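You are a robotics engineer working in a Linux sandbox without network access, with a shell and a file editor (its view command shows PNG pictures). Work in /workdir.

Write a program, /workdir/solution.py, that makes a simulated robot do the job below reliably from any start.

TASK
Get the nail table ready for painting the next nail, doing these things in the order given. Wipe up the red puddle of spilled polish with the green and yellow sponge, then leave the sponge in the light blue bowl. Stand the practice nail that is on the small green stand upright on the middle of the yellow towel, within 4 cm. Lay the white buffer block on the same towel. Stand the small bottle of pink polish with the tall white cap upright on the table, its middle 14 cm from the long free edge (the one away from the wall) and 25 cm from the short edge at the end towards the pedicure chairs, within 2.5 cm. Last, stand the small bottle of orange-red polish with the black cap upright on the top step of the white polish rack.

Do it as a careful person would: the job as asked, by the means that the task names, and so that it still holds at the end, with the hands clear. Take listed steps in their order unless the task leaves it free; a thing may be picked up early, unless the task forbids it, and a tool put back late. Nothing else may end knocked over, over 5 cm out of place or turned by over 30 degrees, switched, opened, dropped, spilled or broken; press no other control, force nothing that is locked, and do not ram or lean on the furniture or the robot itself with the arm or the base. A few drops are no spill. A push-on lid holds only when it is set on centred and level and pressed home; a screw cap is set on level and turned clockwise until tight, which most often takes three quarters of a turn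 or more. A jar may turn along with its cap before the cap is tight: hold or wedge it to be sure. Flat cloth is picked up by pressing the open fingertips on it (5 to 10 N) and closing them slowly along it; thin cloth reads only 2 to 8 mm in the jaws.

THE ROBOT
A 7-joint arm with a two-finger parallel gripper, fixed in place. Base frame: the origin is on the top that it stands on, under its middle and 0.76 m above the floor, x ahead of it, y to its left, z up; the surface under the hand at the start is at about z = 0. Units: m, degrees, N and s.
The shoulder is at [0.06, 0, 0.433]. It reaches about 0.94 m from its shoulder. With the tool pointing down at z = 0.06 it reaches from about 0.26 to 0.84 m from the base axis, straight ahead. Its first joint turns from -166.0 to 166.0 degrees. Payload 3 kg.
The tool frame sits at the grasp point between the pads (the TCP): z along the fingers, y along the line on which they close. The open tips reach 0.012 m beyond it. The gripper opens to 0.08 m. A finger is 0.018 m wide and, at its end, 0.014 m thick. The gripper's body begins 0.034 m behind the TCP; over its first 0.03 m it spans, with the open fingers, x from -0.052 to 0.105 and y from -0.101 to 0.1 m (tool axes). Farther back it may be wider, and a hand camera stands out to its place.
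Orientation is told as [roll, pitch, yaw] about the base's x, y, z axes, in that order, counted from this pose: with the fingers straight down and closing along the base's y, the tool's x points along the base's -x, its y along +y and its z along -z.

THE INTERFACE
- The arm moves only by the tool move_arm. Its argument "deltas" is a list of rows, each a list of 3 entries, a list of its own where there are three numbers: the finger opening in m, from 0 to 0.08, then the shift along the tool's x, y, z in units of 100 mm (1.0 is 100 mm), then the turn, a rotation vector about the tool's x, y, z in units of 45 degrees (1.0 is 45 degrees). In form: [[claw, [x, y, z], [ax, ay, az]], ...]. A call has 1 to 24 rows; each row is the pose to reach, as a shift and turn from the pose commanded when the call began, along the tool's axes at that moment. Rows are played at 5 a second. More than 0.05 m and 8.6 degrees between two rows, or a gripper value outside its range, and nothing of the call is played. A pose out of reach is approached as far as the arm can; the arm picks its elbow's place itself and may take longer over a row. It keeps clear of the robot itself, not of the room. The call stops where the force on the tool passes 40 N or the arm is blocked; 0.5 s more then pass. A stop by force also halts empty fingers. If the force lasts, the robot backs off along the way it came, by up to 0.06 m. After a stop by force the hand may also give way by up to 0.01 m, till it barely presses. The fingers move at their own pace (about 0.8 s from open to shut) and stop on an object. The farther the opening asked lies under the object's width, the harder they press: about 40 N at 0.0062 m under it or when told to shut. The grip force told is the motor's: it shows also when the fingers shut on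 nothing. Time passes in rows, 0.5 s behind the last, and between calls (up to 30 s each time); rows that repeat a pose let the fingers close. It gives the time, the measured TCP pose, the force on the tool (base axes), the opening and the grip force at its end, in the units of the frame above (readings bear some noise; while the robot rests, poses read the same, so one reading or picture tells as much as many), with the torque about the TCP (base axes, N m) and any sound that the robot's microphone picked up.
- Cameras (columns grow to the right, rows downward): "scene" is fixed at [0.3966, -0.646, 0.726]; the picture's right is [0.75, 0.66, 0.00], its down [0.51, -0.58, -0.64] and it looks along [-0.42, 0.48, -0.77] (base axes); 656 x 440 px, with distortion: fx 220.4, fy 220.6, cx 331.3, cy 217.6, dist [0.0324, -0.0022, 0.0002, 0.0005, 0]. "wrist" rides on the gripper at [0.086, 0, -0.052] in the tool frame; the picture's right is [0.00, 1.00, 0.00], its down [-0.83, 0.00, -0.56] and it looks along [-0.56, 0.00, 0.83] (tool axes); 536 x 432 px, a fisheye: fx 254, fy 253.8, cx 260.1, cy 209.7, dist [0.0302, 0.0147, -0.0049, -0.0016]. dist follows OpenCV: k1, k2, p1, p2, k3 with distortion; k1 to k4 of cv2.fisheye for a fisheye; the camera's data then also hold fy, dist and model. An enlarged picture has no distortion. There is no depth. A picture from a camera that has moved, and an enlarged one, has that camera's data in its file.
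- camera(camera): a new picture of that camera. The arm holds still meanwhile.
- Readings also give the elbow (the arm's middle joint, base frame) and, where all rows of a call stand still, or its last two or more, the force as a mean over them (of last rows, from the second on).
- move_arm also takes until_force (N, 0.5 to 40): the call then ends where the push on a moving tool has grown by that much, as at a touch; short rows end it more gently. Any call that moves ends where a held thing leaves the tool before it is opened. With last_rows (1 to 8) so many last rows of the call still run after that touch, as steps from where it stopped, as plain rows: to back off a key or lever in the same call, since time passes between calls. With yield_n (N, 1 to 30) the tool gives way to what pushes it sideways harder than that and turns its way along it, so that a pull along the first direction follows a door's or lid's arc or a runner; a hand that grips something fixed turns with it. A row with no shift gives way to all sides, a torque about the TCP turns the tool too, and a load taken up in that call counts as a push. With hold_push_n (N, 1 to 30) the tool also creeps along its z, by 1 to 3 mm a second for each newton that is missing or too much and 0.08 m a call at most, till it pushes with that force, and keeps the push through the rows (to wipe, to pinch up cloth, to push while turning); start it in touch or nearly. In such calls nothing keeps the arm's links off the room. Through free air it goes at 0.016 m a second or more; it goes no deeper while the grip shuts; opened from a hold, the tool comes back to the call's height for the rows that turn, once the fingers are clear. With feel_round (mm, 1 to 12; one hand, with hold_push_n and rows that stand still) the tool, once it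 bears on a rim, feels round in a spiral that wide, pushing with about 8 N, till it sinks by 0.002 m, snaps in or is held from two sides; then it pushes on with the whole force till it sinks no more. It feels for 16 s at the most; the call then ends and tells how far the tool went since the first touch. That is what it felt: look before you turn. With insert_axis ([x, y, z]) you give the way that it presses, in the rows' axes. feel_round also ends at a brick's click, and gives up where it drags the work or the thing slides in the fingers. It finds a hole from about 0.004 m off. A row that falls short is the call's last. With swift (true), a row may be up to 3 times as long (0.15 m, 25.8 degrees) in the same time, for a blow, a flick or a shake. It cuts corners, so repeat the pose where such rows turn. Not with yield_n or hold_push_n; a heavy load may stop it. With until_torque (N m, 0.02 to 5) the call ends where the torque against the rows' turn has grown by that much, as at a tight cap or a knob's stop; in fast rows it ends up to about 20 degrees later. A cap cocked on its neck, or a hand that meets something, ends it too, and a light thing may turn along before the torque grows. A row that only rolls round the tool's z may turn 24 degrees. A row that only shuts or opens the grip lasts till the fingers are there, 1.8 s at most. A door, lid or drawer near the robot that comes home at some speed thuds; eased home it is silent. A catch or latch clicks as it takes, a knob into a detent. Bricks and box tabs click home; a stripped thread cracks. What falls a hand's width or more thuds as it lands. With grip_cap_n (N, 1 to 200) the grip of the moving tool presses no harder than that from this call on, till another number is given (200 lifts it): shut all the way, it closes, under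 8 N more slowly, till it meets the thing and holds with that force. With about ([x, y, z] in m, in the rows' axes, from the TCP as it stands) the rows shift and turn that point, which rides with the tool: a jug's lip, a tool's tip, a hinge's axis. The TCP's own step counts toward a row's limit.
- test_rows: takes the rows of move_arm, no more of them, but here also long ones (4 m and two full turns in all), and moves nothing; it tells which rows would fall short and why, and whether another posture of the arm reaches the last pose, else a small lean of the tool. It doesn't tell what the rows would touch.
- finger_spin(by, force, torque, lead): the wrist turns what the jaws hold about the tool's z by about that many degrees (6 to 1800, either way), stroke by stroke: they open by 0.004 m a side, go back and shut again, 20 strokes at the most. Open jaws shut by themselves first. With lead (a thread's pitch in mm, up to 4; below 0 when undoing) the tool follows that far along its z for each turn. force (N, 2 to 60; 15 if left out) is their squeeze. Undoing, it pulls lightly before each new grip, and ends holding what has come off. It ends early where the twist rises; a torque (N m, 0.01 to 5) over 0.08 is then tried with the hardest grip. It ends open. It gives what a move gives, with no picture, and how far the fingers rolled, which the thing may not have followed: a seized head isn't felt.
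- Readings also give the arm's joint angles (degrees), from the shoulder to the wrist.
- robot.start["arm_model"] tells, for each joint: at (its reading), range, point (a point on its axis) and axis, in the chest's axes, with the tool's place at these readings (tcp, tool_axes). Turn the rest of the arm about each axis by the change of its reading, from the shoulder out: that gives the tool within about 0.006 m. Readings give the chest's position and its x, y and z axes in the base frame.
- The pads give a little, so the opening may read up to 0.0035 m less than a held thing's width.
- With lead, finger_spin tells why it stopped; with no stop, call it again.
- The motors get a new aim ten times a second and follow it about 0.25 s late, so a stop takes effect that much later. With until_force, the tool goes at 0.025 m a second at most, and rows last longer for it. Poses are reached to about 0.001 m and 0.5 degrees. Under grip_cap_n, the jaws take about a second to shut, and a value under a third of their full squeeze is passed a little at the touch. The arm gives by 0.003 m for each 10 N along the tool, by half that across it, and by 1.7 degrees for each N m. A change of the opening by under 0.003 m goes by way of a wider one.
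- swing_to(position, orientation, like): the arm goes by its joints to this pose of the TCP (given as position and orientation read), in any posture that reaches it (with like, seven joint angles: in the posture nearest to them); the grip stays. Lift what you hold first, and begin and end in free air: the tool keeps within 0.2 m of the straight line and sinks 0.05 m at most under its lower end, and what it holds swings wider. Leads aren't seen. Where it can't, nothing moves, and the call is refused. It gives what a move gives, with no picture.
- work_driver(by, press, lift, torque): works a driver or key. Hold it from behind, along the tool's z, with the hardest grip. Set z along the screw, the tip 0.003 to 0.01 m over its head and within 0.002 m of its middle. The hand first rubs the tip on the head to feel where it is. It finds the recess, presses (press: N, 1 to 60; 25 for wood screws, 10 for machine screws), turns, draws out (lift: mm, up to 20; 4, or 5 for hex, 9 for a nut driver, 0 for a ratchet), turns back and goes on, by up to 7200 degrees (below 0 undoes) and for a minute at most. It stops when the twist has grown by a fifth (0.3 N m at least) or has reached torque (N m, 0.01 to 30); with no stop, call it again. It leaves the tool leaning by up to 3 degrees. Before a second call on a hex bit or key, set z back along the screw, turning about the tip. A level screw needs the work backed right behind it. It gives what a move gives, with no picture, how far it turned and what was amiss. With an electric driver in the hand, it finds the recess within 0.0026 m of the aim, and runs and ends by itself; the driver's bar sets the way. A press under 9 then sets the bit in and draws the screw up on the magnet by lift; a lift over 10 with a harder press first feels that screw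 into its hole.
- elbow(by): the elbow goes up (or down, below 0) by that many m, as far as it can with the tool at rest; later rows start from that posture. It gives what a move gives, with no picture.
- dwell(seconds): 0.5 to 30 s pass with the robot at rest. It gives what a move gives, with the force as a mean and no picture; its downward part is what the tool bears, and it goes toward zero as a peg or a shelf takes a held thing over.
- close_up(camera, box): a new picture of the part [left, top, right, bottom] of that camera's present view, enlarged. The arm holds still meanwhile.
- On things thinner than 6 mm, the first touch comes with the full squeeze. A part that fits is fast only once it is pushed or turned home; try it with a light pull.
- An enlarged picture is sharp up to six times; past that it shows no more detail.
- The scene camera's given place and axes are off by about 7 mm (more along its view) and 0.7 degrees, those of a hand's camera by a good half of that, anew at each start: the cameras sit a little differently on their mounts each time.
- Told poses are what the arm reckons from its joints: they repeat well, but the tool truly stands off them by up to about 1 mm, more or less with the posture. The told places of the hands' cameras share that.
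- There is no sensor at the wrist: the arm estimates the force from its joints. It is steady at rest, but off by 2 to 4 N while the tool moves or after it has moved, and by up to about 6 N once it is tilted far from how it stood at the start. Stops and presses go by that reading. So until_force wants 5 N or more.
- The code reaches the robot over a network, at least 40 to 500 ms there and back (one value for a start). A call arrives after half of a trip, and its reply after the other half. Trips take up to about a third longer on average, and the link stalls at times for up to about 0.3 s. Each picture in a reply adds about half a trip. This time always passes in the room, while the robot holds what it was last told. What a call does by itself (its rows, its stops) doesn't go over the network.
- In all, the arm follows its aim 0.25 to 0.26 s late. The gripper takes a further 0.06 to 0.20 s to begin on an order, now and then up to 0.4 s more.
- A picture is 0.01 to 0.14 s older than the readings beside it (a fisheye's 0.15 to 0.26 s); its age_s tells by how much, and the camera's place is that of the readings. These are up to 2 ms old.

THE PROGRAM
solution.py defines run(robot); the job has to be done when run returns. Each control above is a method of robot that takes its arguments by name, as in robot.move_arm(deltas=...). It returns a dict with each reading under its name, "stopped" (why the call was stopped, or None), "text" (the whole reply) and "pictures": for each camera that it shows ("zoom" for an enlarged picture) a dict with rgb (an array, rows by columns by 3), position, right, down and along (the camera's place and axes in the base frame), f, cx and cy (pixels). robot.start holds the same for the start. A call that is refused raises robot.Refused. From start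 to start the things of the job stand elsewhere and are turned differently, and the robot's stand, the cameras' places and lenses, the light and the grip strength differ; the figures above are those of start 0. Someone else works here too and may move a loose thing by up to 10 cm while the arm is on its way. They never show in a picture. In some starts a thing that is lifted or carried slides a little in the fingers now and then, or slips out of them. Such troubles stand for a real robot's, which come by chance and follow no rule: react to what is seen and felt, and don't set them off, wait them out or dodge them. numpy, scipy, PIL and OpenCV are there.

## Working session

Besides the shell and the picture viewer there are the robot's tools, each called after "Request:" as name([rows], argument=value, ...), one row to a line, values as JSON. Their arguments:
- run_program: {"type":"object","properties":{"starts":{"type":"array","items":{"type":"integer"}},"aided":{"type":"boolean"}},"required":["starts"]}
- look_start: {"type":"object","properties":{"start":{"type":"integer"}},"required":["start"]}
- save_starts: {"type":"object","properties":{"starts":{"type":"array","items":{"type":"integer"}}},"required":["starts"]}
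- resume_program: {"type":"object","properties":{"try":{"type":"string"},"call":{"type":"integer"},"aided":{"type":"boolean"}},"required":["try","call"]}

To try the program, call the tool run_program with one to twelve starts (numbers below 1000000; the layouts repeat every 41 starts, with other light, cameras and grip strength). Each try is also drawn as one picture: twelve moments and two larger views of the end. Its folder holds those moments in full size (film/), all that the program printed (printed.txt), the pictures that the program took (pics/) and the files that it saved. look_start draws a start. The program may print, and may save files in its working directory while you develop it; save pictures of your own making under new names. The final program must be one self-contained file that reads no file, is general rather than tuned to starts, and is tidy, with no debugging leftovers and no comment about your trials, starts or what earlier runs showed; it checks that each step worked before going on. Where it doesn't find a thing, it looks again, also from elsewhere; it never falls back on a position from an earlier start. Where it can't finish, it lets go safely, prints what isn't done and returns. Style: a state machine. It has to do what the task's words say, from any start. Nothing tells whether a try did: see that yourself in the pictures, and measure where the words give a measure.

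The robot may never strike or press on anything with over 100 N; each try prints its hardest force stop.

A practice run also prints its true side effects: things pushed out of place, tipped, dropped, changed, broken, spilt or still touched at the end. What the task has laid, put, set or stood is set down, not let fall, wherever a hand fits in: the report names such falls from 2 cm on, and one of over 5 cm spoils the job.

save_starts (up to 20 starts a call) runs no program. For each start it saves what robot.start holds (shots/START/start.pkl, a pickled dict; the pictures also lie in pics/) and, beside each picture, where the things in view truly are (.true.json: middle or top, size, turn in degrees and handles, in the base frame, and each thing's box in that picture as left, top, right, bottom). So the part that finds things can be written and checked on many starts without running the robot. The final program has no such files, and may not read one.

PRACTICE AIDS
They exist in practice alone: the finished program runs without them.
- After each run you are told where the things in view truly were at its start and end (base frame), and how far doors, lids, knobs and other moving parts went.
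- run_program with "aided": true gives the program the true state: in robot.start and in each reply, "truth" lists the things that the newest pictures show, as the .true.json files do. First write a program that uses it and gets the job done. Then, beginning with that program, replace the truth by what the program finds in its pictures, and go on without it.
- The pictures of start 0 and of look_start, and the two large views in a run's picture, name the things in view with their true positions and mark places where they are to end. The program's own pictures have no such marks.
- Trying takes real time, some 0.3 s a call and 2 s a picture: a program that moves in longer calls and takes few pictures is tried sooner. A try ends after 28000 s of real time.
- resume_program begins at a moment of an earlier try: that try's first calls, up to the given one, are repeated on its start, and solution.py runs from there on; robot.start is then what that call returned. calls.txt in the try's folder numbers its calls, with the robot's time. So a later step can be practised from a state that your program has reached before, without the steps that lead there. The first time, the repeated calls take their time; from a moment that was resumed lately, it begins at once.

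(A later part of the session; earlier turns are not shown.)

```bash
cd /workdir; cat src/a_head.py src/d_arm.py src/e_plan.py
```

```text
"""Gets the nail table ready for painting the next nail.

The hand camera surveys the table, is calibrated on the paint spots of its top, and gives a height map of what
stands there. Things are found by fitting coloured models to the pictures. Grips, set-down poses and paths are
planned against the height map. A state machine (class Job) takes the steps in order and checks each of them.

Units are metres, newtons and radians unless a name or a comment says degrees.
"""
import itertools
import time
from dataclasses import dataclass
from enum import Enum, auto

import cv2
import numpy as np
from scipy import ndimage
from scipy.optimize import minimize
from scipy.spatial import cKDTree
from scipy.spatial.transform import Rotation

UP = np.array([0.0, 0.0, 1.0])
TOOL_DOWN = np.diag([-1.0, 1.0, -1.0])
OPEN = 0.08
YAWS = np.radians(np.arange(0, 360, 10))


class Trouble(Exception):
    """A step did not go as planned."""


# ---------------------------------------------------------------------------------------------------- geometry

def turn(axis, angle):
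    """The rotation by an angle, or one for each of many angles, about 'x', 'y' or 'z'."""
    return Rotation.from_rotvec(np.multiply.outer(angle, np.eye(3)['xyz'.index(axis)])).as_matrix()


def tool_axes(yaw, tilt):
    """The tool's axes, fingers down and closing level. A positive tilt raises the side with the camera."""
    return turn('z', yaw) @ turn('y', tilt) @ TOOL_DOWN


def unit(vector):
    return vector / np.linalg.norm(vector, axis=-1, keepdims=True)


def wrap(angle):
    return (angle + np.pi) % (2 * np.pi) - np.pi


@dataclass
class Pose:
    """A place and axes, or an array of them, in the base frame or in whatever frame they are relative to."""
    p: np.ndarray
    R: np.ndarray

    def __matmul__(self, other):
        return Pose(self.p + (self.R @ other.p[..., None])[..., 0], self.R @ other.R)

    def __getitem__(self, index):
        return Pose(self.p[index], self.R[index])

    def __len__(self):
        return len(self.p)

    def flat(self):
        return Pose(self.p.reshape(-1, 3), self.R.reshape(-1, 3, 3))

    def inverse(self):
        return Pose(-(self.p[..., None, :] @ self.R)[..., 0, :], self.R.swapaxes(-1, -2))

    def apply(self, points):
        return np.asarray(points) @ self.R.swapaxes(-1, -2) + (self.p if self.p.ndim == 1 else self.p[..., None, :])

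    def local(self, points):
        return (np.asarray(points) - self.p) @ self.R

    def shifted(self, shift):
        return Pose(self.p + shift, self.R)

    def distance_to(self, other):
        return np.linalg.norm(self.p - other.p, axis=-1)

    def angle_to(self, other):
        return np.arccos(np.clip(((self.R * other.R).sum((-1, -2)) - 1) / 2, -1, 1))

    @property
    def yaw(self):
        return np.arctan2(-self.R[..., 0, 1], self.R[..., 1, 1])

    @property
    def is_upright(self):
        return self.R[2, 2] > 0.9


def stack(poses):
    return Pose(np.vstack([pose.flat().p for pose in poses]), np.vstack([pose.flat().R for pose in poses]))


def level_pose(x, y, z=0.0, yaw=0.0):
    x, y, z, yaw = np.broadcast_arrays(x, y, z, yaw)
    return Pose(np.stack([x, y, z], -1).astype(float), turn('z', yaw))


def box_corners(low, high):
    return np.array(list(itertools.product(*zip(low, high))), float)


def box_surface(low, high, spacing):
    ticks = [np.linspace(a, b, int(np.ceil((b - a) / spacing)) + 1) for a, b in zip(low, high)]
    points = np.stack(np.meshgrid(*ticks), -1).reshape(-1, 3)
    return points[(np.isclose(points, low) | np.isclose(points, high)).any(1)]


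def box_distance(points, low, high):
    beyond = np.maximum(np.subtract(low, points), np.subtract(points, high))
    return np.linalg.norm(np.maximum(beyond, 0), axis=-1) + np.minimum(beyond.max(-1), 0)


def rings(*sections):
    """Points on a body of revolution with these (radius, height) sections."""
    angles = np.linspace(0, 2 * np.pi, 20, endpoint=False)
    return np.vstack([np.c_[r * np.cos(angles), r * np.sin(angles), np.full(20, z)] for r, z in sections])


def slab(length, width, bottom, top, corner=0.001):
    """Points on an upright box with rounded corners."""
    points = rings((corner, bottom), (corner, top))
    points[:, :2] += np.sign(points[:, :2] + 1e-9) * [length / 2 - corner, width / 2 - corner]
    return points


# ------------------------------------------------------------------------------------- shapes of robot and things

HAND_BOXES = (((-0.019, -0.101, -0.050), (0.019, 0.101, -0.034)),       # body, in the tool frame
              ((-0.026, -0.103, -0.080), (0.026, 0.103, -0.050)),
              ((-0.032, -0.103, -0.125), (0.032, 0.103, -0.080)),
              ((-0.053, -0.018, -0.085), (-0.026, 0.018, -0.046)),      # box on its back
              ((-0.036, -0.090, -0.155), (0.036, 0.0, -0.125)))         # handle on the wrist
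CAMERA_BOXES = (((0.074, -0.015, -0.085), (0.108, 0.015, -0.046)),
                ((0.030, -0.008, -0.095), (0.076, 0.008, -0.070)))
PLATE = ((-0.2, -0.125, 0.075), (0.14, 0.215, 0.1))                     # that the arm stands on, in the base frame
STAND_BOXES = (PLATE,
               ((-0.12, -0.088, 0.1), (0.115, 0.088, 0.5)),             # the arm's foot and the berth that it wants
               ((-0.12, -0.055, 0.1), (0.15, 0.055, 0.5)),
               ((-0.19, 0.125, 0.1), (-0.11, 0.205, 1.5)),              # the pole
               ((-0.1, -0.1, 0.0), (0.1, 0.1, 0.075)))                  # under the plate
BASE = Pose(np.zeros(3), np.eye(3))


def finger_boxes(gap):
    right = (((-0.009, gap / 2, -0.008), (0.009, gap / 2 + 0.014, 0.012)),
             ((-0.010, gap / 2 + 0.004, -0.018), (0.010, gap / 2 + 0.020, -0.008)),
             ((-0.011, gap / 2 + 0.004, -0.034), (0.011, gap / 2 + 0.027, -0.018)))
    return right + tuple(((a[0], -b[1], a[2]), (b[0], -a[1], b[2])) for a, b in right)


@dataclass(frozen=True, eq=False, repr=False)
class Thing:
    """A thing's shape in its own frame (z up from its foot): convex parts, each with its colour class or None."""
    name: str
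    main_colour: str
    parts: tuple
    is_round: bool = False
    fallen: 'Thing' = None              # how it looks on its side, if it can be stood up again

    @property
    def points(self):
        return np.vstack([points for _, points in self.parts])

    @property
    def box(self):
        return self.points.min(0), self.points.max(0)

    @property
    def size(self):
        return np.ptp(self.points, axis=0)

    @property
    def bulk(self):
        """Closely spaced points on its outside."""
        return self.points if self.is_round else box_surface(*self.box, 0.016)


def polish_bottle(name, polish, cap):
    """A white cap's side mirrors the table's tint as long as it stands."""
    def parts(cap_side):
        return ((None, rings((BOTTLE_RADIUS, 0.0), (BOTTLE_RADIUS, 0.034))),
                (polish, rings((0.0145, 0.003), (0.0145, 0.026))),
                (cap_side, rings((0.0105, 0.040), (0.0105, 0.050), (0.0085, BOTTLE_HEIGHT))),
                (cap, rings((0.0085, BOTTLE_HEIGHT))))

    return Thing(name, polish, parts(None if cap == 'white' else cap), True, Thing(name, polish, parts(cap), True))


TABLE_DEPTH, TABLE_LENGTH = 0.75, 1.45
BOTTLE_RADIUS, BOTTLE_HEIGHT = 0.016, 0.076
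TOP_STEP, TOWEL_TOP, BOWL_SEAT = 0.061, 0.005, 0.021                    # heights at which things come to rest
RACK_BOXES = (((-0.090, -0.16, 0.0), (0.036, 0.16, 0.011)),             # from under the middle of its top step
              ((-0.090, -0.16, 0.0), (-0.086, 0.16, 0.018)),
              ((-0.029, -0.16, 0.0), (0.032, 0.16, 0.063)),
              ((0.032, -0.16, 0.0), (0.036, 0.16, 0.088)))
RACK = Thing('polish rack', 'white', tuple(('white', box_surface(low, high, 0.065)) for low, high in RACK_BOXES))
TOWEL = Thing('towel', 'yellow', (('yellow', box_surface((-0.142, -0.142, 0.0), (0.142, 0.142, 0.004), 0.03)),))
SPONGE = Thing('sponge', 'green', (('yellow', slab(0.092, 0.063, 0.0, 0.024, 0.008)),
                                   ('green', slab(0.092, 0.063, 0.024, 0.031, 0.008))))
BOWL = Thing('bowl', 'blue', (('blue', rings((0.035, 0.0), (0.057, 0.022), (0.069, 0.056))),), True)
NAIL = Thing('practice nail', 'green', (('green', rings((0.019, 0.0), (0.019, 0.004), (0.006, 0.009))),
                                        ('green', rings((0.0045, 0.009), (0.0045, 0.022))),
                                        ('red', slab(0.023, 0.014, 0.022, 0.025, 0.005))))
BUFFER = Thing('buffer block', 'white', ((None, slab(0.09, 0.025, 0.0, 0.025)),
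                                         ('white', slab(0.09, 0.025, 0.022, 0.025))))
PINK = polish_bottle('pink polish', 'pink', 'white')
CORAL = polish_bottle('orange-red polish', 'orange', 'black')


# ----------------------------------------------------------------------------------------------------- the arm

SHOULDER = np.array([0.06, 0.0])


def to_station(tools):
    """Tool poses as azimuth, radius and height from the first joint's axis, twist of the wrist, and tilt."""
    x, y = np.moveaxis(tools.p[..., :2] - SHOULDER, -1, 0)
    azimuth = np.arctan2(y, x)
    twist = wrap(azimuth - tools.yaw + np.pi / 4) - np.pi / 4
    return np.stack([azimuth, np.hypot(x, y), tools.p[..., 2], twist,
                     np.arctan2(tools.R[..., 2, 0], -tools.R[..., 2, 2])], -1)


def from_station(stations):
    azimuth, radius, height, twist, tilt = np.asarray(stations).T
    return Pose(np.stack([SHOULDER[0] + radius * np.cos(azimuth), SHOULDER[1] + radius * np.sin(azimuth), height], -1),
                tool_axes(azimuth - twist, tilt))


def straight(start, goal, step=0.005):
    """Poses on the straight way from one pose to another, the first left out."""
    count = 1 + int(max(start.distance_to(goal) / step, start.angle_to(goal) / 0.04))
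    shares = np.arange(1, count + 1)[:, None] / count
    spin = Rotation.from_matrix(start.R.T @ goal.R).as_rotvec()
    return Pose(start.p + shares * (goal.p - start.p), start.R @ Rotation.from_rotvec(shares * spin).as_matrix())


class Linkage:
    """The arm's kinematics, for many postures at once."""

    def __init__(self, start):
        model, chest = start['arm_model'], np.array(start['chest position'])
        self.at = np.radians(model['at'])
        self.low, self.high = np.radians(model['range']).T
        self.low[4], self.high[4] = -1.9, 1.9       # farther round, the wrist would be turned over
        self.points, self.axes = np.array(model['point']) + chest, unit(np.array(model['axis']))
        self.tool = Pose(np.array(model['tcp']) + chest, Rotation.from_matrix(model['tool_axes']).inv().as_matrix())

    def forward(self, angles):
        """The tool's poses, and a point on each joint's axis and the axis itself."""
        link, points, axes = stack([BASE] * len(angles)), [], []
        for point, axis, angle in zip(self.points, self.axes, (angles - self.at).T):
            points.append(link.p + link.R @ point)
            axes.append(link.R @ axis)
            spin = Rotation.from_rotvec(np.outer(angle, axis)).as_matrix()
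            link = link @ Pose(point - spin @ point, spin)
        return link @ self.tool, np.stack(points, 1), np.stack(axes, 1)

    def solve(self, tools):
        """Joint angles for these poses, elbow up and wrist not turned over, and whether each pose is reached."""
        angles, misses = self.descend(tools, 40.0)
        again = np.flatnonzero((misses > 0.002) | (abs(angles[:, 4]) > 1.3) | (abs(angles[:, 2]) > 0.3))
        if len(again):
            others, other_misses = self.descend(tools[again], -25.0)
            is_easier = self.strain(others) < self.strain(angles[again])
            better = (other_misses < 0.002) & ((misses[again] > 0.002) | is_easier)
            angles[again[better]], misses[again[better]] = others[better], other_misses[better]
        return angles, misses < 0.002

    def descend(self, tools, wrist_bend):
        """Damped least squares from a posture with this bend of the wrist, in degrees."""
        angles = np.tile(np.radians([0.0, 20, 0, 130, 0, wrist_bend, 0]), (len(tools), 1))
        angles[:, [0, 6]] = to_station(tools)[:, [0, 3]]
        angles, misses = angles.clip(self.low, self.high), np.ones(len(tools))
        for _ in range(30):
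            busy = misses > 0.0005
            if not busy.any():
                break
            now, points, axes = self.forward(angles[busy])
            error = np.c_[tools.p[busy] - now.p, 0.15 * np.cross(now.R, tools.R[busy], axis=1).sum(-1)]
            jacobian = np.dstack([np.cross(axes, now.p[:, None] - points), 0.3 * axes])
            slack = np.minimum(angles[busy] - self.low, self.high - angles[busy])
            weighted = jacobian * ((slack / 0.25).clip(0.01, 1) * [1, 1, 0.15, 1, 1, 1, 1])[..., None]
            gram = jacobian.swapaxes(1, 2) @ weighted + 1e-4 * np.eye(6)
            step = (weighted @ np.linalg.solve(gram, error[..., None]))[..., 0]
            step *= np.minimum(1, 0.35 / (abs(step).max(1, keepdims=True) + 1e-9))
            angles[busy] = (angles[busy] + step).clip(self.low, self.high)
            misses[busy] = np.linalg.norm(error, axis=1)
        return angles, misses

    def strain(self, angles):
        """Grows as a joint nears its stop, the arm its full stretch, and as elbow and wrist turn aside."""
        slack = np.minimum(angles - self.low, self.high - angles)
        stops = (np.clip(1 - slack / [0.3, 0.3, 0.3, 0.2, 0.3, 0.3, 0.4], 0, None) ** 2).sum(1)
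        stretch = np.clip(1.1 - angles[:, 3], 0, None) ** 2
        return 10 * stops + 25 * stretch + 2 * abs(angles[:, 2]) + 0.5 * angles[:, 4] ** 2


class Arm:
    """The robot's controls, in terms of poses."""

    def __init__(self, robot):
        self.robot = robot
        self.claw = OPEN
        self.read(robot.start)

    def read(self, reply):
        self.pose = Pose(np.array(reply['position'], float),
                         Rotation.from_euler('xyz', reply['orientation'], degrees=True).as_matrix() @ TOOL_DOWN)
        self.gap = reply['finger_gap']
        self.joints = np.radians(reply['joint angles'])
        self.stopped = reply.get('stopped')

    def rows(self, poses):
        shifts = self.pose.inverse() @ poses
        turns = Rotation.from_matrix(shifts.R).as_rotvec(degrees=True)
        return [[self.claw, (10 * shift).tolist(), (spin / 45).tolist()] for shift, spin in zip(shifts.p, turns)]

    def play(self, poses, **options):
        """Moves through poses, one to a row. Tells whether it got through without a stop."""
        for first in range(0, len(poses), 20):
            self.read(self.robot.move_arm(deltas=self.rows(poses[first:first + 20]), **options))
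            if self.stopped or self.pose.distance_to(poses[:first + 20][-1]) > 0.008:
                return False
        return True

    def follow(self, path, step=0.04, **options):
        """Moves along closely spaced poses, in rows no longer than the step."""
        kept, last = [], self.pose
        for index in range(len(path) - 1):
            if last.distance_to(path[index + 1]) > step or last.angle_to(path[index + 1]) > np.radians(7.5):
                kept.append(index)
                last = path[index]
        return self.play(path[kept + [len(path) - 1]], **options)

    def move_to(self, goal, step=0.03, **options):
        return self.follow(straight(self.pose, goal, min(step, 0.005)), step, **options)

    def set_fingers(self, opening, **options):
        self.claw = float(opening)
        self.play(stack([self.pose] * 2), **options)

    def swing(self, goal, angles):
        """Goes to a pose in the posture of these angles or, if that is refused, straight. Tells if it got there."""
        orientation = Rotation.from_matrix(goal.R @ TOOL_DOWN).as_euler('xyz', degrees=True)
        try:
            self.read(self.robot.swing_to(position=goal.p.tolist(), orientation=orientation.tolist(),
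                                          like=np.degrees(angles).tolist()))
        except self.robot.Refused:
            self.move_to(goal)
        return not self.stopped and self.pose.distance_to(goal) < 0.015

    def picture(self):
        time.sleep(0.25)        # a picture is up to this much older than the call
        return self.robot.camera(camera='wrist')['pictures']['wrist']


# ---------------------------------------------------------------------------------------------------- planning

HAND_POINTS = np.vstack([box_surface(low, high, 0.015) for low, high in HAND_BOXES + CAMERA_BOXES])
BODY_POINTS = np.vstack([HAND_POINTS, rings(*[(0.046, z) for z in np.arange(-0.15, -0.29, -0.04)])])     # with the wrist
WRIST_ORBIT = rings((0.088, -0.207))        # where the wrist's middle may come to lie when the wrist is straight
NO_POINTS = np.zeros((0, 3))
HOVER = 0.08            # how far before a grip or a set-down the hand stops to look
BLOCKED = 1000.0        # the cost of a pose that would touch something or is out of reach


def finger_points(gap):
    return np.vstack([box_surface(low, high, 0.01) for low, high in finger_boxes(gap)])


def hand_points(gap):
    return np.vstack([finger_points(gap), BODY_POINTS])


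def meets_table(tools, gap):
    def lowest(boxes):
        return tools.apply(np.vstack([box_corners(*box) for box in boxes]))[..., 2].min(-1)

    return (lowest(HAND_BOXES + CAMERA_BOXES) < 0.008) | (lowest(finger_boxes(gap)) < 0.0005)


def backed_off(tools, distance):
    """The poses from which the hand comes to these: back along a line halfway between its own axis and plumb."""
    return tools.shifted(distance * unit(UP - tools.R[..., 2]))


def crowding(clearance, wanted=0.025):
    return (np.clip(1 - clearance / wanted, 0, None) * 3) ** 2


def hops(a, b):
    """How many swings the way from one station to another is worth."""
    return abs((b - a) / [min(0.9, 0.35 / max(a[1], b[1])), 0.22, 0.22, 1.3, 0.7]).max()


class Room:
    """How far points are from the wall, the robot's stand and what stands on the table, up to 0.08 m."""
    REACH, LEVELS = 20, 150

    def __init__(self, chart):
        self.chart = chart
        levels = chart.CELL * np.arange(self.LEVELS)[:, None, None]
        fixed = (TABLE_DEPTH - chart.table.local(chart.points)[..., 0]).clip(0).astype(np.float32) ** 2
        for low, high in STAND_BOXES:
            level_part = box_distance(chart.points[..., :2], low[:2], high[:2]).clip(0) ** 2
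            plumb_part = np.maximum(low[2] - levels, levels - high[2]).clip(0) ** 2
            fixed = np.minimum(fixed, level_part.astype(np.float32) + plumb_part.astype(np.float32))
        self.fixed = np.minimum(fixed / chart.CELL ** 2, self.REACH ** 2).astype(np.uint16)
        self.squares = self.fixed

    def furnish(self, heights):
        self.squares = self.fixed.copy()
        rises = np.arange(self.REACH, dtype=np.uint16)[:, None, None] ** 2
        for level in range(1, 1 + round(heights.max() / self.chart.CELL)):
            free = (heights < (level - 0.5) * self.chart.CELL).astype(np.uint8)
            level_part = (cv2.distanceTransform(free, cv2.DIST_L2, 5).clip(0, self.REACH) ** 2).astype(np.uint16)
            above = self.squares[level:level + self.REACH]
            np.minimum(above, level_part + rises[:len(above)], out=above)
        np.minimum(self.squares[0], self.squares[1], out=self.squares[0])

    def distance(self, points):
        """For points in the chart's frame."""
        x, y, z = np.moveaxis(np.rint(points / self.chart.CELL).astype(np.int32), -1, 0)
        return self.squares.take(np.ravel_multi_index((z, x, y), self.squares.shape, mode='clip'))

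    def clearance_at(self, points):
        """For each row of points in the base frame, their least distance."""
        return np.sqrt(self.distance(self.chart.frame.local(points)).min(-1)) * self.chart.CELL

    def clearance(self, poses, points):
        """For each pose, the least distance of these points of its frame."""
        poses = self.chart.frame.inverse() @ poses
        squares = [self.distance(poses[first:first + 200].apply(points)).min(1, initial=self.REACH ** 2)
                   for first in range(0, len(poses), 200)]
        return np.sqrt(np.concatenate(squares + [[]])) * self.chart.CELL


@dataclass
class Site:
    """The poses that a thing may have where the hand works on it, and what takes up room there."""
    stances: Pose
    gap: float
    load: np.ndarray                    # the thing's points that have to stay clear, in its own frame
    sweep: tuple = ()                   # shifts of the thing, in its own frame, that belong to the work
    preference: np.ndarray = 0.0        # a cost for each stance
    skew: float = 0.0                   # by which the closing fingers turn the thing

    def tools(self, grips):
        return self.stances[:, None] @ Pose(grips.p, turn('z', self.skew) @ grips.R)


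class Planner:
    def __init__(self, linkage, room):
        self.linkage, self.room = linkage, room
        self.shunned = []           # tool poses that the hand failed to get to

    def forearm_clearance(self, angles):
        _, points, axes = self.linkage.forward(angles)
        elbow, wrist, across = points[:, 3], points[:, 5], axes[:, 5]
        middles = [wrist + share * (elbow - wrist) + side * across for share in (0, 0.2, 0.4) for side in (-0.06, 0.06)]
        return self.room.clearance_at(np.stack(middles, 1)) - 0.055

    def posture_cost(self, tools):
        angles, reached = self.linkage.solve(tools)
        clearance = self.forearm_clearance(angles)
        straightness = np.clip(1 - abs(angles[:, 5]) / 0.45, 0, 1)
        orbit = self.room.clearance(tools, WRIST_ORBIT) - 0.055
        return (self.linkage.strain(angles) + crowding(clearance) + straightness * (1 + crowding(orbit))
                + BLOCKED * (~reached | (clearance < 0.004)))

    def site_costs(self, site, grips, now):
        """The cost of each stance (rows) with each grip (columns); grips are tool poses in the thing's frame."""
        tools, stances = site.tools(grips).flat(), (site.tools(grips) @ grips.inverse()).flat()
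        fingers = finger_points(site.gap)
        cost = 0.3 * abs(to_station(tools)[:, 3] - to_station(now)[3])
        cost += BLOCKED * meets_table(tools, site.gap)
        for pose in self.shunned:
            cost += 60 * ((tools.distance_to(pose) < HOVER + 0.01) & (tools.angle_to(pose) < 0.3))
        shifts = [backed_off(tools, distance).p - tools.p for distance in (0.0, 0.02, 0.045, HOVER)]
        hand_room, load_room = np.ones((2, len(tools)))
        for shift in shifts + [stances.R @ np.array(stroke) for stroke in site.sweep]:
            free = (cost < BLOCKED) & (hand_room > 0.003)
            tips, body = (self.room.clearance(tools.shifted(shift)[free], part) for part in (fingers, BODY_POINTS))
            load = self.room.clearance(stances.shifted(shift)[free], site.load)
            hand_room[free] = np.minimum.reduce([hand_room[free], tips, body])
            load_room[free] = np.minimum(load_room[free], load)
            cost[free] += 20 * (load < 0.003) + 0.15 * crowding(body, 0.045)
        cost += crowding(hand_room) + BLOCKED * (hand_room < 0.003) + 0.5 * crowding(load_room, 0.015)
        for poses in (tools, backed_off(tools, HOVER)):
            free = cost < BLOCKED
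            if free.any():
                cost[free] += 0.5 * self.posture_cost(poses[free]) ** 1.2
        return cost.reshape(-1, len(grips)) + np.reshape(site.preference, (-1, 1))

    def path(self, start, angles, goal, points, loaded):
        """The pairs of pose and posture through which the arm swings to a goal; none if no way is free.

        It goes up, round the first joint and down, as low as is safe if it is loaded. What is checked against the
        room is the way that these points of the tool's frame take as the joints turn evenly from stop to stop and,
        as a loaded arm may not be let turn them so, also the straight way.
        """
        ends, routes = to_station(stack([start, goal])), []
        for cruise, (near, far) in itertools.product((0.0, 0.13, 0.16, 0.19, 0.23, 0.28, 0.34),
                                                     ((0.0, 1.0), (0.3, 0.58), (0.35, 0.4))):
            raised = np.maximum(ends, [-np.inf, near, cruise, -np.inf, -np.inf])
            drawn_in = np.minimum(raised, [np.inf, far, np.inf, np.inf, np.inf])
            stops = [ends[0]]
            for corner in raised[0], drawn_in[0], drawn_in[1], raised[1]:
                if min(hops(stops[-1], corner), hops(corner, ends[1])) > 0.08:
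                    stops += list(np.linspace(stops[-1], corner, 2 + int(hops(stops[-1], corner)))[1:])
            stops += list(np.linspace(stops[-1], ends[1], 2 + int(hops(stops[-1], ends[1])))[1:])
            if not any(np.array_equal(stops[1:], route) for route in routes):
                routes.append(np.array(stops[1:]))
        postures, reached = self.linkage.solve(from_station(np.vstack(routes)))
        postures[~reached], options = np.nan, []
        for route, stops in zip(routes, np.split(postures, np.cumsum([len(route) for route in routes]))):
            if np.isfinite(stops).all():
                options.append((self.way_cost(np.vstack([angles, stops]), points, loaded), route, stops))
        cost, route, stops = min(options, key=lambda option: option[0], default=(BLOCKED, None, None))
        return list(zip(from_station(route), stops)) if cost < BLOCKED else []

    def way_cost(self, stops, points, loaded):
        angles = np.vstack([np.linspace(a, b, 2 + int(abs((b - a) / [1, 1, 1.5, 1.5, 3, 3, 4]).max() / 0.02))
                            for a, b in zip(stops, stops[1:])])
        tools, corners = self.linkage.forward(angles)[0], self.linkage.forward(stops)[0]
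        over_table = tools.p[:, 2] + (tools.R[:, 2] @ points.T).min(1) - 0.02
        clearance = np.minimum.reduce([self.room.clearance(tools, points), self.forearm_clearance(angles) + 0.015,
                                       over_table])
        least = min(0.01, clearance[0], clearance[-1])
        if loaded:
            chords = stack([straight(a, b, 0.015) for a, b in zip(corners, corners[1:])])
            clearance = np.r_[clearance, self.room.clearance(chords, points)]
        if clearance.min() < least:
            return BLOCKED
        wrist_flips = (abs(np.diff(stops, axis=0)).max(1) > 1.6).sum()
        return min(0.3 * crowding(clearance, 0.04).sum() + 0.02 * len(angles) + 0.5 * len(stops)
                   + loaded * (15 * tools.p[:, 2].mean() + 2 * wrist_flips), BLOCKED - 1)
```

```bash
cd /workdir; cat src/f_scene.py; sed -n 1,330p src/g_job.py
```

```text
# ------------------------------------------------------------------------------------------------ what is known

THINGS = (TOWEL, RACK, BOWL, SPONGE, NAIL, BUFFER, PINK, CORAL)
FOUND = 0.55            # the least agreement of the views for a thing to count as found
SURE = 0.7              # the same where something else was mapped


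class Scene:
    """What is known of the table and of the things on it."""

    def __init__(self, table):
        self.table = table
        self.chart = Chart(table)
        self.room = Room(self.chart)
        self.clutter = self.chart.on_table * np.float32(Chart.TALLEST)
        self.litter = None              # the chart's cells on which something lies, however flat
        self.is_mapped = False
        self.poses = {}
        self.puddle = None
        self.slot = None

    def is_in(self, thing, point):
        """Whether a point lies over or under one of the known things."""
        if thing not in self.poses:
            return False
        place, corners = self.poses[thing].local(point)[:2], thing.points[:, :2]
        return np.hypot(*place) < 0.05 if thing is BOWL else box_distance(place, corners.min(0), corners.max(0)) < 0

    def at_rest(self, pose):
        """The upright pose on whatever lies under this one."""
        if self.is_in(RACK, pose.p) and self.poses[RACK].local(pose.p)[0] > -0.03:
            height = TOP_STEP
        else:
            height = BOWL_SEAT if self.is_in(BOWL, pose.p) else TOWEL_TOP if self.is_in(TOWEL, pose.p) else 0.0
        return level_pose(*pose.p[:2], height, pose.yaw)

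    def locate(self, thing, views, near=None, radius=0.14, may_have_fallen=False):
        """Looks for a thing, all over the table or round a pose, and keeps its pose. Tells whether it is found."""
        def is_possible(pose):
            if not is_on_table(self.table, pose.p) or near is not None and pose.distance_to(near) > radius:
                return False
            return pose.R[:, 0] @ self.table.R[:, 0] > 0 if thing is RACK else not self.is_in(RACK, pose.p)

        def is_taken(pose):
            return self.is_mapped and self.clutter[self.chart.cells(pose.p)] > 0

        def doubt(pose):
            return 0.2 * is_taken(pose) + 0.1 * (near is not None and pose.distance_to(near) > 0.02)

        candidates = [] if near is None else [near]
        if near is None or near.is_upright:
            seen = [guess for view in views for guess in guesses(thing, view) if is_possible(guess)]
            candidates += seen if thing in (TOWEL, RACK, BOWL) else map(self.at_rest, seen)
        pose, score = find(thing, views, candidates, doubt, may_have_fallen)
        if score < FOUND or is_taken(pose) and (score < SURE or len(views) == 1):
            return False
        if near is not None and near.is_upright and pose.is_upright and thing is not RACK:
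            keeps_yaw = thing.is_round or thing is NAIL and len(views) == 1 and pose.distance_to(near) < 0.005
            symmetry = 360 if keeps_yaw else 4 if thing is TOWEL else 2
            pose = level_pose(*pose.p, near.yaw + wrap(symmetry * (pose.yaw - near.yaw)) / symmetry)
        self.poses[thing] = pose
        if self.is_mapped and thing is not TOWEL:
            self.clutter[self.chart.footprint(pose.apply(thing.points))] = 0
        return True

    def notice_moves(self, view, but):
        """Looks again for the things at whose places this view shows bare table."""
        for thing, pose in list(self.poses.items()):
            if thing not in (but, TOWEL, RACK) and view.sample(view.valid, pose.apply(thing.points)).all():
                if Outline(view, thing, pose).see_through(pose) > 0.5:
                    self.locate(thing, [view], pose)

    def map_clutter(self, views):
        """Maps what stands and lies on the table besides the known things."""
        chart = self.chart
        towel = chart.footprint(self.poses[TOWEL].apply(TOWEL.points), 0.024)
        self.clutter = chart.carve(views, towel | chart.grown(self.puddle, 0.012))
        known, fringe = np.zeros((2, *chart.shape), bool)
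        for thing, pose in self.poses.items():
            points = pose.apply(thing.points)
            known |= chart.footprint(points, 0.024 if thing is TOWEL else 0.008)
            fringe |= chart.footprint(points, 0.06 if thing in (BOWL, RACK) else 0.028)
        self.clutter *= patches_touching((self.clutter > 0) & ~known, ~fringe)
        self.clutter[chart.grown(self.clutter > 0.2, 0.036)] = chart.TALLEST    # a tall bottle's head may jut out
        marks = chart.long_marks(views, [(pose, thing.box) for thing, pose in self.poses.items()])
        self.litter = patches_touching(marks & ~known & ~chart.grown(self.puddle, 0.012), ~fringe)
        self.is_mapped = True

    def solids(self, thing):
        """The convex bodies that a known thing takes up, as points in its own frame."""
        if thing is BOWL:
            rim = rings((0.062, 0.056), (0.072, 0.056)).reshape(2, -1, 3)
            return [rim[:, [index - 1, index]].reshape(-1, 3) for index in range(rim.shape[1])]
        solids = [points for _, points in thing.parts]
        if thing is RACK:
            top = TOP_STEP + BOTTLE_HEIGHT
            solids.append(box_corners((-0.078, -0.15, 0.0), (-0.046, 0.15, 0.012 + BOTTLE_HEIGHT)))
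            solids += [box_corners((-0.014, low, 0.0), (0.016, high, top))
                       for low, high in ((-0.16, self.slot[0] - 0.006), (self.slot[1] + 0.006, 0.16)) if high > low]
        return solids

    def furnish(self, without=None, trim=0.0):
        """Makes the room hold the known things, but for one, and the clutter, whose heights err on the tall side."""
        heights = np.maximum(self.clutter - np.float32(trim), self.clutter.clip(None, 0.03))
        for thing, pose in self.poses.items():
            if thing not in (without, TOWEL):
                for points in map(pose.apply, self.solids(thing)):
                    np.maximum(heights, self.chart.footprint(points) * np.float32(points[:, 2].max()), out=heights)
        self.room.furnish(heights)


# ----------------------------------------------------------------------------------------------------- the job

PINK_PLACE = (0.14, -0.25, 0.0)         # in the table's frame
STROKE = 0.035                          # of the sponge, to each side
REGRIP = 45.0                           # the cost of setting a thing down on the way to take it anew
DRAG = 25.0                             # the cost of sliding a flat thing into the open first
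SETBACKS = 8                            # allowed for each chore
MOST_STEPS = 120

# Where the hand looks from: x, y and z in the table's frame, and yaw to it and tilt in degrees.
LOOKOUTS = ((0.38, -1.02, 0.36, -90, 5), (0.42, -1.18, 0.33, 30, 5), (0.47, -0.98, 0.33, 90, 0),
            (0.50, -0.75, 0.31, 180, 0), (0.30, -0.42, 0.40, 90, 12), (0.26, -0.26, 0.33, 20, 0),
            (0.50, -0.52, 0.31, -40, 0), (0.56, -0.72, 0.27, 0, 8))


@dataclass(frozen=True)
class Chore:
    """A thing to be moved, and how it is held."""
    thing: Thing
    words: str
    base: Thing                         # what it goes on or in, or None for the table
    size: tuple                         # length and width of the part between the fingers
    gaps: tuple                         # least and most that the fingers read when they hold it
    force: float
    height: float                       # of the grip above its foot
    offsets: tuple = (0.0,)             # of the grip along the thing
    skews: tuple = (0,)                 # by which the closing fingers may turn it, in degrees
    may_slide: bool = False

    def grips(self):
        """The tool's possible poses in the thing's frame, and a cost for each."""
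        offset, tilt = (grid.ravel() for grid in np.meshgrid(self.offsets, np.radians(range(-50, 61, 10))))
        height = np.maximum(self.height, 0.0015 + 0.012 * np.cos(tilt) + 0.009 * abs(np.sin(tilt)))
        grips = Pose(np.c_[offset, 0 * offset, height], tool_axes(0.0, tilt))
        room = box_distance(grips.apply(HAND_POINTS), *self.thing.box).min(1)
        usable = (room > 0.004) & ~meets_table(grips, OPEN)
        return grips[usable], ((tilt / 0.35) ** 2 + (offset / 0.015) ** 2)[usable]

    def pushes(self, direction):
        """The same for the shut fingertips that slide it this way: behind it, or on its top where it won't tip."""
        half, height = self.thing.size[:2] / 2, self.thing.size[2]
        back = (half / (abs(direction) + 1e-9)).min()
        spots = [(*-(back + play) * direction, height - 0.012, 8 + 200 * back) for play in (0.008, 0.014)]
        across = max(half[1] - 0.02, 0.0)
        for x, y in itertools.product((-0.03, -0.015, 0.0, 0.015), {-across, 0.0, across}):
            lever = ((half - [x, y]) / (height * abs(direction) + 1e-9)).min()
            if lever > 1.3:
                spots.append((*np.where(direction < 0, -1, 1) * [x, y], height, (x / 0.02) ** 2 + 6 / lever))
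        index, yaw, tilt = (grid.ravel() for grid in np.meshgrid(range(len(spots)), YAWS[::2],
                                                                 np.radians([-35, -25, -12, 12, 25, 35])))
        spots, axes = np.array(spots)[index], tool_axes(yaw, tilt)
        lowest_edges = axes @ np.c_[-0.009 * np.sign(tilt), 0 * tilt, 0 * tilt + 0.012][..., None]
        pushes = Pose(spots[:, :3] - lowest_edges[..., 0], axes)
        usable = spots[:, 2] == height
        usable[~usable] = box_distance(pushes[~usable].apply(hand_points(0.0)), *self.thing.box).min(1) > 0.001
        return pushes[usable], ((tilt / 0.4) ** 2 + spots[:, 3])[usable]

    def opening(self, skew=0.0, play=0.02):
        length, width = self.size
        sine, cosine = abs(np.sin(skew)), np.cos(skew)
        return min(OPEN, play + min((width + 0.018 * sine) / cosine, length * sine + width * cosine))


CHORES = (Chore(SPONGE, 'leave the sponge in the bowl', BOWL, (0.092, 0.06), (0.028, 0.064), 10, 0.025,
                (-0.03, -0.02, -0.01, 0.0, 0.01, 0.02, 0.03), may_slide=True),
          Chore(NAIL, 'stand the practice nail on the middle of the towel', TOWEL, (0.023, 0.016), (0.008, 0.03), 15,
                0.024, skews=(0, 20, -20, 40, -40, 60, -60, 75, -75, 90)),
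          Chore(BUFFER, 'lay the buffer block on the towel', TOWEL, (0.09, 0.025), (0.02, 0.029), 20, 0.016,
                (-0.03, -0.015, 0.0, 0.015, 0.03), (0, 20, -20, 35, -35), may_slide=True),
          Chore(PINK, 'stand the pink polish at its place', None, (0.022, 0.022), (0.014, 0.025), 20, 0.058),
          Chore(CORAL, "stand the orange-red polish on the rack's top step", RACK, (0.022, 0.022), (0.014, 0.025), 20,
                0.058))


@dataclass
class Approach:
    """A way to take a thing, or to slide it by a shift."""
    cost: float
    goal: Pose
    opening: float
    hold: Pose = None                   # the tool's pose in the thing's frame
    must_regrip: bool = False
    shift: np.ndarray = None


class State(Enum):
    """Each state but the last is a method of Job, which gives the next state."""
    SURVEY = auto()
    SEARCH = auto()
    REACH = auto()
    DRAG = auto()
    GRIP = auto()
    PUT_ASIDE = auto()
    WIPE = auto()
    CHECK_WIPE = auto()
    CARRY = auto()
    SET_DOWN = auto()
    CHECK_PLACE = auto()
    REVIEW = auto()
    RECOVER = auto()
    GIVE_UP = auto()
    WITHDRAW = auto()
    DONE = auto()


class Job:
    def __init__(self, robot):
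        self.robot, self.arm, self.linkage = robot, Arm(robot), Linkage(robot.start)
        picture = robot.start['pictures']['wrist']
        self.lens = Lens(picture)
        self.eye = self.arm.pose.local(picture['position'])
        self.scene = self.planner = None
        self.chores = list(CHORES)          # still to do
        self.spill = None                   # the chart's cells that are still red
        self.wipes = 0
        self.held = None                    # the tool's pose in the frame of the thing that it holds
        self.approach = None
        self.goal, self.opening = None, OPEN    # where the hand is to go down to, and how wide it is open there
        self.setbacks = self.drags = 0

    @property
    def chore(self):
        return self.chores[0]

    @property
    def must_wipe(self):
        return self.spill is None or self.spill.any()

    def run(self):
        state = State.SURVEY
        for step in itertools.count():
            if state is State.DONE:
                break
            if step == MOST_STEPS:
                state = State.GIVE_UP
            try:
                state = getattr(self, state.name.lower())()
            except (Trouble, self.robot.Refused) as trouble:
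                print(f'{state.name}: {trouble}')
                self.setbacks += 1
                if state in (State.GIVE_UP, State.WITHDRAW):
                    state = State.DONE
                else:
                    state = State.RECOVER if self.setbacks <= SETBACKS else State.GIVE_UP
        undone = ['wipe up the puddle'] * bool(self.must_wipe) + [chore.words for chore in self.chores]
        print('Not done: ' + '; '.join(undone) + '.' if undone else 'The table is ready.')

    # ---- looking and moving

    def look(self):
        tool = self.arm.pose
        screens = [(tool, box) for box in finger_boxes(self.arm.gap) + HAND_BOXES[:3]]
        screens += [(BASE, box) for box in STAND_BOXES]
        if self.held is not None:
            low, high = self.chore.thing.box
            screens.append((tool @ self.held.inverse(), (low - 0.003, high + 0.003)))
        return View(self.arm.picture(), self.lens, screens)

    def is_holding(self):
        arm = self.arm
        return arm.claw == 0 and within(arm.gap, *self.chore.gaps) and 'left the tool' not in (arm.stopped or '')

    def check_hold(self):
        if self.held is not None and not self.is_holding():
            raise Trouble(f'the {self.chore.thing.name} has left the fingers')

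    def shun(self, goal, why):
        """Gives up a way of the hand, and makes later plans keep off its goal."""
        self.planner.shunned.append(goal)
        raise Trouble(why)

    def travel(self, goal):
        arm, points = self.arm, hand_points(self.arm.gap)
        if self.held is not None:
            points = np.vstack([points, self.held.local(self.chore.thing.bulk)])
        self.scene.furnish(None if self.held is None else self.chore.thing)
        stops = self.planner.path(arm.pose, arm.joints, goal, points, self.held is not None)
        if not stops:
            self.shun(goal, 'there is no free way')
        for pose, angles in stops:
            arrived = arm.swing(pose, angles)
            self.check_hold()
            if not arrived:
                self.shun(goal, f'the hand did not get there ({arm.stopped})')

    def back_off(self, distance=HOVER):
        self.arm.move_to(backed_off(self.arm.pose, distance), 0.02)

    def choose(self, site, grips, grip_costs=0.0):
        """The best stance at a site, and the grip that goes with it."""
        costs = self.planner.site_costs(site, grips, self.arm.pose) + grip_costs
        stance, grip = np.unravel_index(costs.argmin(), costs.shape)
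        if costs[stance, grip] >= BLOCKED:
            raise Trouble('the hand has no room there, or cannot reach it')
        return site.stances[stance], grips[grip]

    def bring_to(self, site):
        """Brings the held thing over the best of a site's stances, which it gives."""
        self.scene.furnish(self.chore.thing)
        stance, _ = self.choose(site, self.held[None])
        self.goal, self.opening = stance @ self.held, site.gap
        self.travel(backed_off(self.goal, HOVER))
        return stance

    def look_at(self, point, others=(), distance=0.28):
        """Takes a view of a point from where nothing hides it, away from the other views."""
        axes = tool_axes(0.0, np.radians([-20, 0, 20, 40]))
        aim = unit(np.array([-0.3 if self.held is None else -0.05, 0.0, 1.0]))
        grips = Pose(-axes @ (self.eye + distance * aim), axes)
        stances = level_pose(*point, YAWS[::2])
        self.scene.furnish(None if self.held is None else self.chore.thing)
        eyes = (stances[:, None] @ grips).apply(self.eye[None])
        sight_lines = point + np.linspace(0.35, 0.6, 8)[:, None] * (eyes - point)
        costs = 20.0 * (self.scene.room.clearance_at(sight_lines) < 0.008)
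        for view in others:
            costs += 15 * np.exp(-np.linalg.norm(eyes[..., 0, :] - view.camera.p, axis=-1) / 0.1)
        stance, grip = self.choose(Site(stances, self.arm.gap, NO_POINTS), grips, costs + [1, 0, 0.5, 2])
        self.travel(stance @ grip)
        return self.look()

    def look_all_round(self):
        """Takes a view from each lookout, drawn into the arm's easy reach."""
        views = []
        for x, y, z, yaw, tilt in LOOKOUTS:
            tool = self.scene.table @ Pose(np.array([x, y, z]), tool_axes(np.radians(yaw), np.radians(tilt)))
            self.travel(from_station(to_station(tool).clip([-2, 0.33, 0, -3.3, -1], [2, 0.62, 1, 1.7, 1])))
            views.append(self.look())
        return views

    def look_for(self, thing, radius, distance=0.28):
        """Takes views from two or more sides till a thing is found near its last place. Tells whether it is."""
        last, views = self.scene.poses[thing], []
        last = last if last.is_upright else self.scene.at_rest(last)
        for _ in range(4):
            views.append(self.look_at(last.p, views, distance))
            if len(views) > 1 and self.scene.locate(thing, views, last, radius, may_have_fallen=True):
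                return True
        return False

    def feel_way(self, goal, step, force):
        """Moves to a goal till a touch stops the hand twice at one place; the force reading also jumps by itself."""
        for attempt in range(4):
            before = self.arm.pose
            if self.arm.move_to(goal, step, until_force=force) or attempt and before.distance_to(self.arm.pose) < 0.003:
                return

    def touch_down(self):
        """Lowers the hand to the goal, and on till it or what it holds is felt to rest."""
        arm, goal = self.arm, self.goal
        arm.move_to(backed_off(goal, 0.03), 0.02)
        self.check_hold()
        way = stack([straight(arm.pose, goal.shifted(0.012 * UP)),
                     straight(goal.shifted(0.012 * UP), goal.shifted(-0.012 * UP), 0.002)])
        arm.follow(way, 0.004, until_force=5)
        self.check_hold()
        if arm.pose.p[2] > goal.p[2] + 0.003:
            arm.move_to(goal.shifted(-0.012 * UP), 0.003, until_force=5)
            self.check_hold()
        if arm.pose.p[2] > goal.p[2] + (0.022 if arm.stopped else 0.003):
            self.shun(goal, f'the hand did not get down ({arm.stopped})')

    def let_go(self):
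        thing = self.chore.thing
        if thing is SPONGE:
            self.arm.move_to(self.arm.pose.shifted(0.006 * UP))     # lets it spring back
        self.scene.poses[thing] = self.scene.at_rest(self.arm.pose @ self.held.inverse())
        self.arm.set_fingers(self.opening)
        self.held = None
        self.back_off()

    # ---- where things go

    def wipe_site(self):
        cells = self.scene.chart.points[self.spill]
        stances = level_pose(*(cells.min(0) + cells.max(0)) / 2, YAWS)
        breadth = np.ptp(stances.inverse().apply(cells)[..., 1], axis=1)
        sweep = list(itertools.product((-STROKE, STROKE), (-0.014, 0.014), (0.0,)))
        return Site(stances, 0.05, SPONGE.bulk, sweep, 100 * breadth)

    def place_site(self):
        chore, poses = self.chore, self.scene.poses
        gap, load = min(chore.gaps[1] + 0.012, 0.072), chore.thing.bulk
        if chore.thing is SPONGE:
            return Site(poses[BOWL] @ level_pose(0, 0, BOWL_SEAT, YAWS), gap, NO_POINTS)
        if chore.thing is NAIL:
            short, yaw = (grid.ravel() for grid in np.meshgrid([0.0, 0.012, 0.022, 0.03], YAWS))
            spots = poses[TOWEL].p[:2] + short[:, None] * unit(SHOULDER - poses[TOWEL].p[:2])
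            return Site(level_pose(*spots.T, TOWEL_TOP, yaw), gap, load, preference=(short / 0.01) ** 2)
        if chore.thing is BUFFER:
            x, y, yaw = (grid.ravel() for grid in np.meshgrid(*[[-0.07, 0.0, 0.07]] * 2, YAWS[::3]))
            stances = level_pose(x, y, TOWEL_TOP, yaw)[np.hypot(x, y) > 0]
            return Site(poses[TOWEL] @ stances, gap, load,
                        preference=60 * abs(stances.apply(load)[..., :2]).max((1, 2)).clip(0.09))
        if chore.thing is PINK:
            return Site(self.scene.table @ level_pose(*PINK_PLACE, YAWS), gap, load)
        along = np.mean(self.scene.slot)
        return Site(poses[RACK] @ level_pose(0, along, TOP_STEP, YAWS), gap, load[load[:, 2] > 0.02])

    def spare_site(self):
        """Bare places on the table with room all round, near the hand."""
        scene, chart = self.scene, self.scene.chart
        scene.furnish(self.chore.thing)
        towel = chart.footprint(scene.poses[TOWEL].apply(TOWEL.points))
        covered = chart.grown(towel | self.spill | scene.litter, 0.065)
        spots = chart.points[::6, ::6][~covered[::6, ::6]]
        radius = np.linalg.norm(spots[:, :2] - SHOULDER, axis=1)
        spots = spots[is_on_table(scene.table, spots, 0.08) & within(radius, 0.28, 0.7)]
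        costs = (2 * crowding(scene.room.clearance_at(spots[:, None] + [[0, 0, 0], [0, 0, 0.08]]), 0.08)
                 + 15 * np.linalg.norm(spots - self.arm.pose.p, axis=1))
        best = np.repeat(costs.argsort()[:25], 12)
        stances = level_pose(*spots[best].T, np.resize(YAWS[::3], len(best)))
        return Site(stances, self.chore.opening(), self.chore.thing.bulk, preference=costs[best])

    def is_in_place(self, chore, slack=0.0):
        thing, pose = chore.thing, self.scene.poses[chore.thing]
        base = self.scene.table if chore.base is None else self.scene.poses[chore.base]
        x, y, z = base.local(pose.p)
        if not pose.is_upright:
            return False
        if thing is BUFFER:
            return abs(base.local(pose.apply(thing.points))[:, :2]).max() < 0.132 + slack
        if thing is PINK:
            return np.hypot(x - PINK_PLACE[0], y - PINK_PLACE[1]) < 0.012 + slack
        if thing is CORAL:
            return abs(x) < 0.014 + slack and abs(y) < 0.145 and z > TOP_STEP / 2
        return np.hypot(x, y) < (0.025 if thing is SPONGE else 0.035) + slack

    # ---- how things are taken
```

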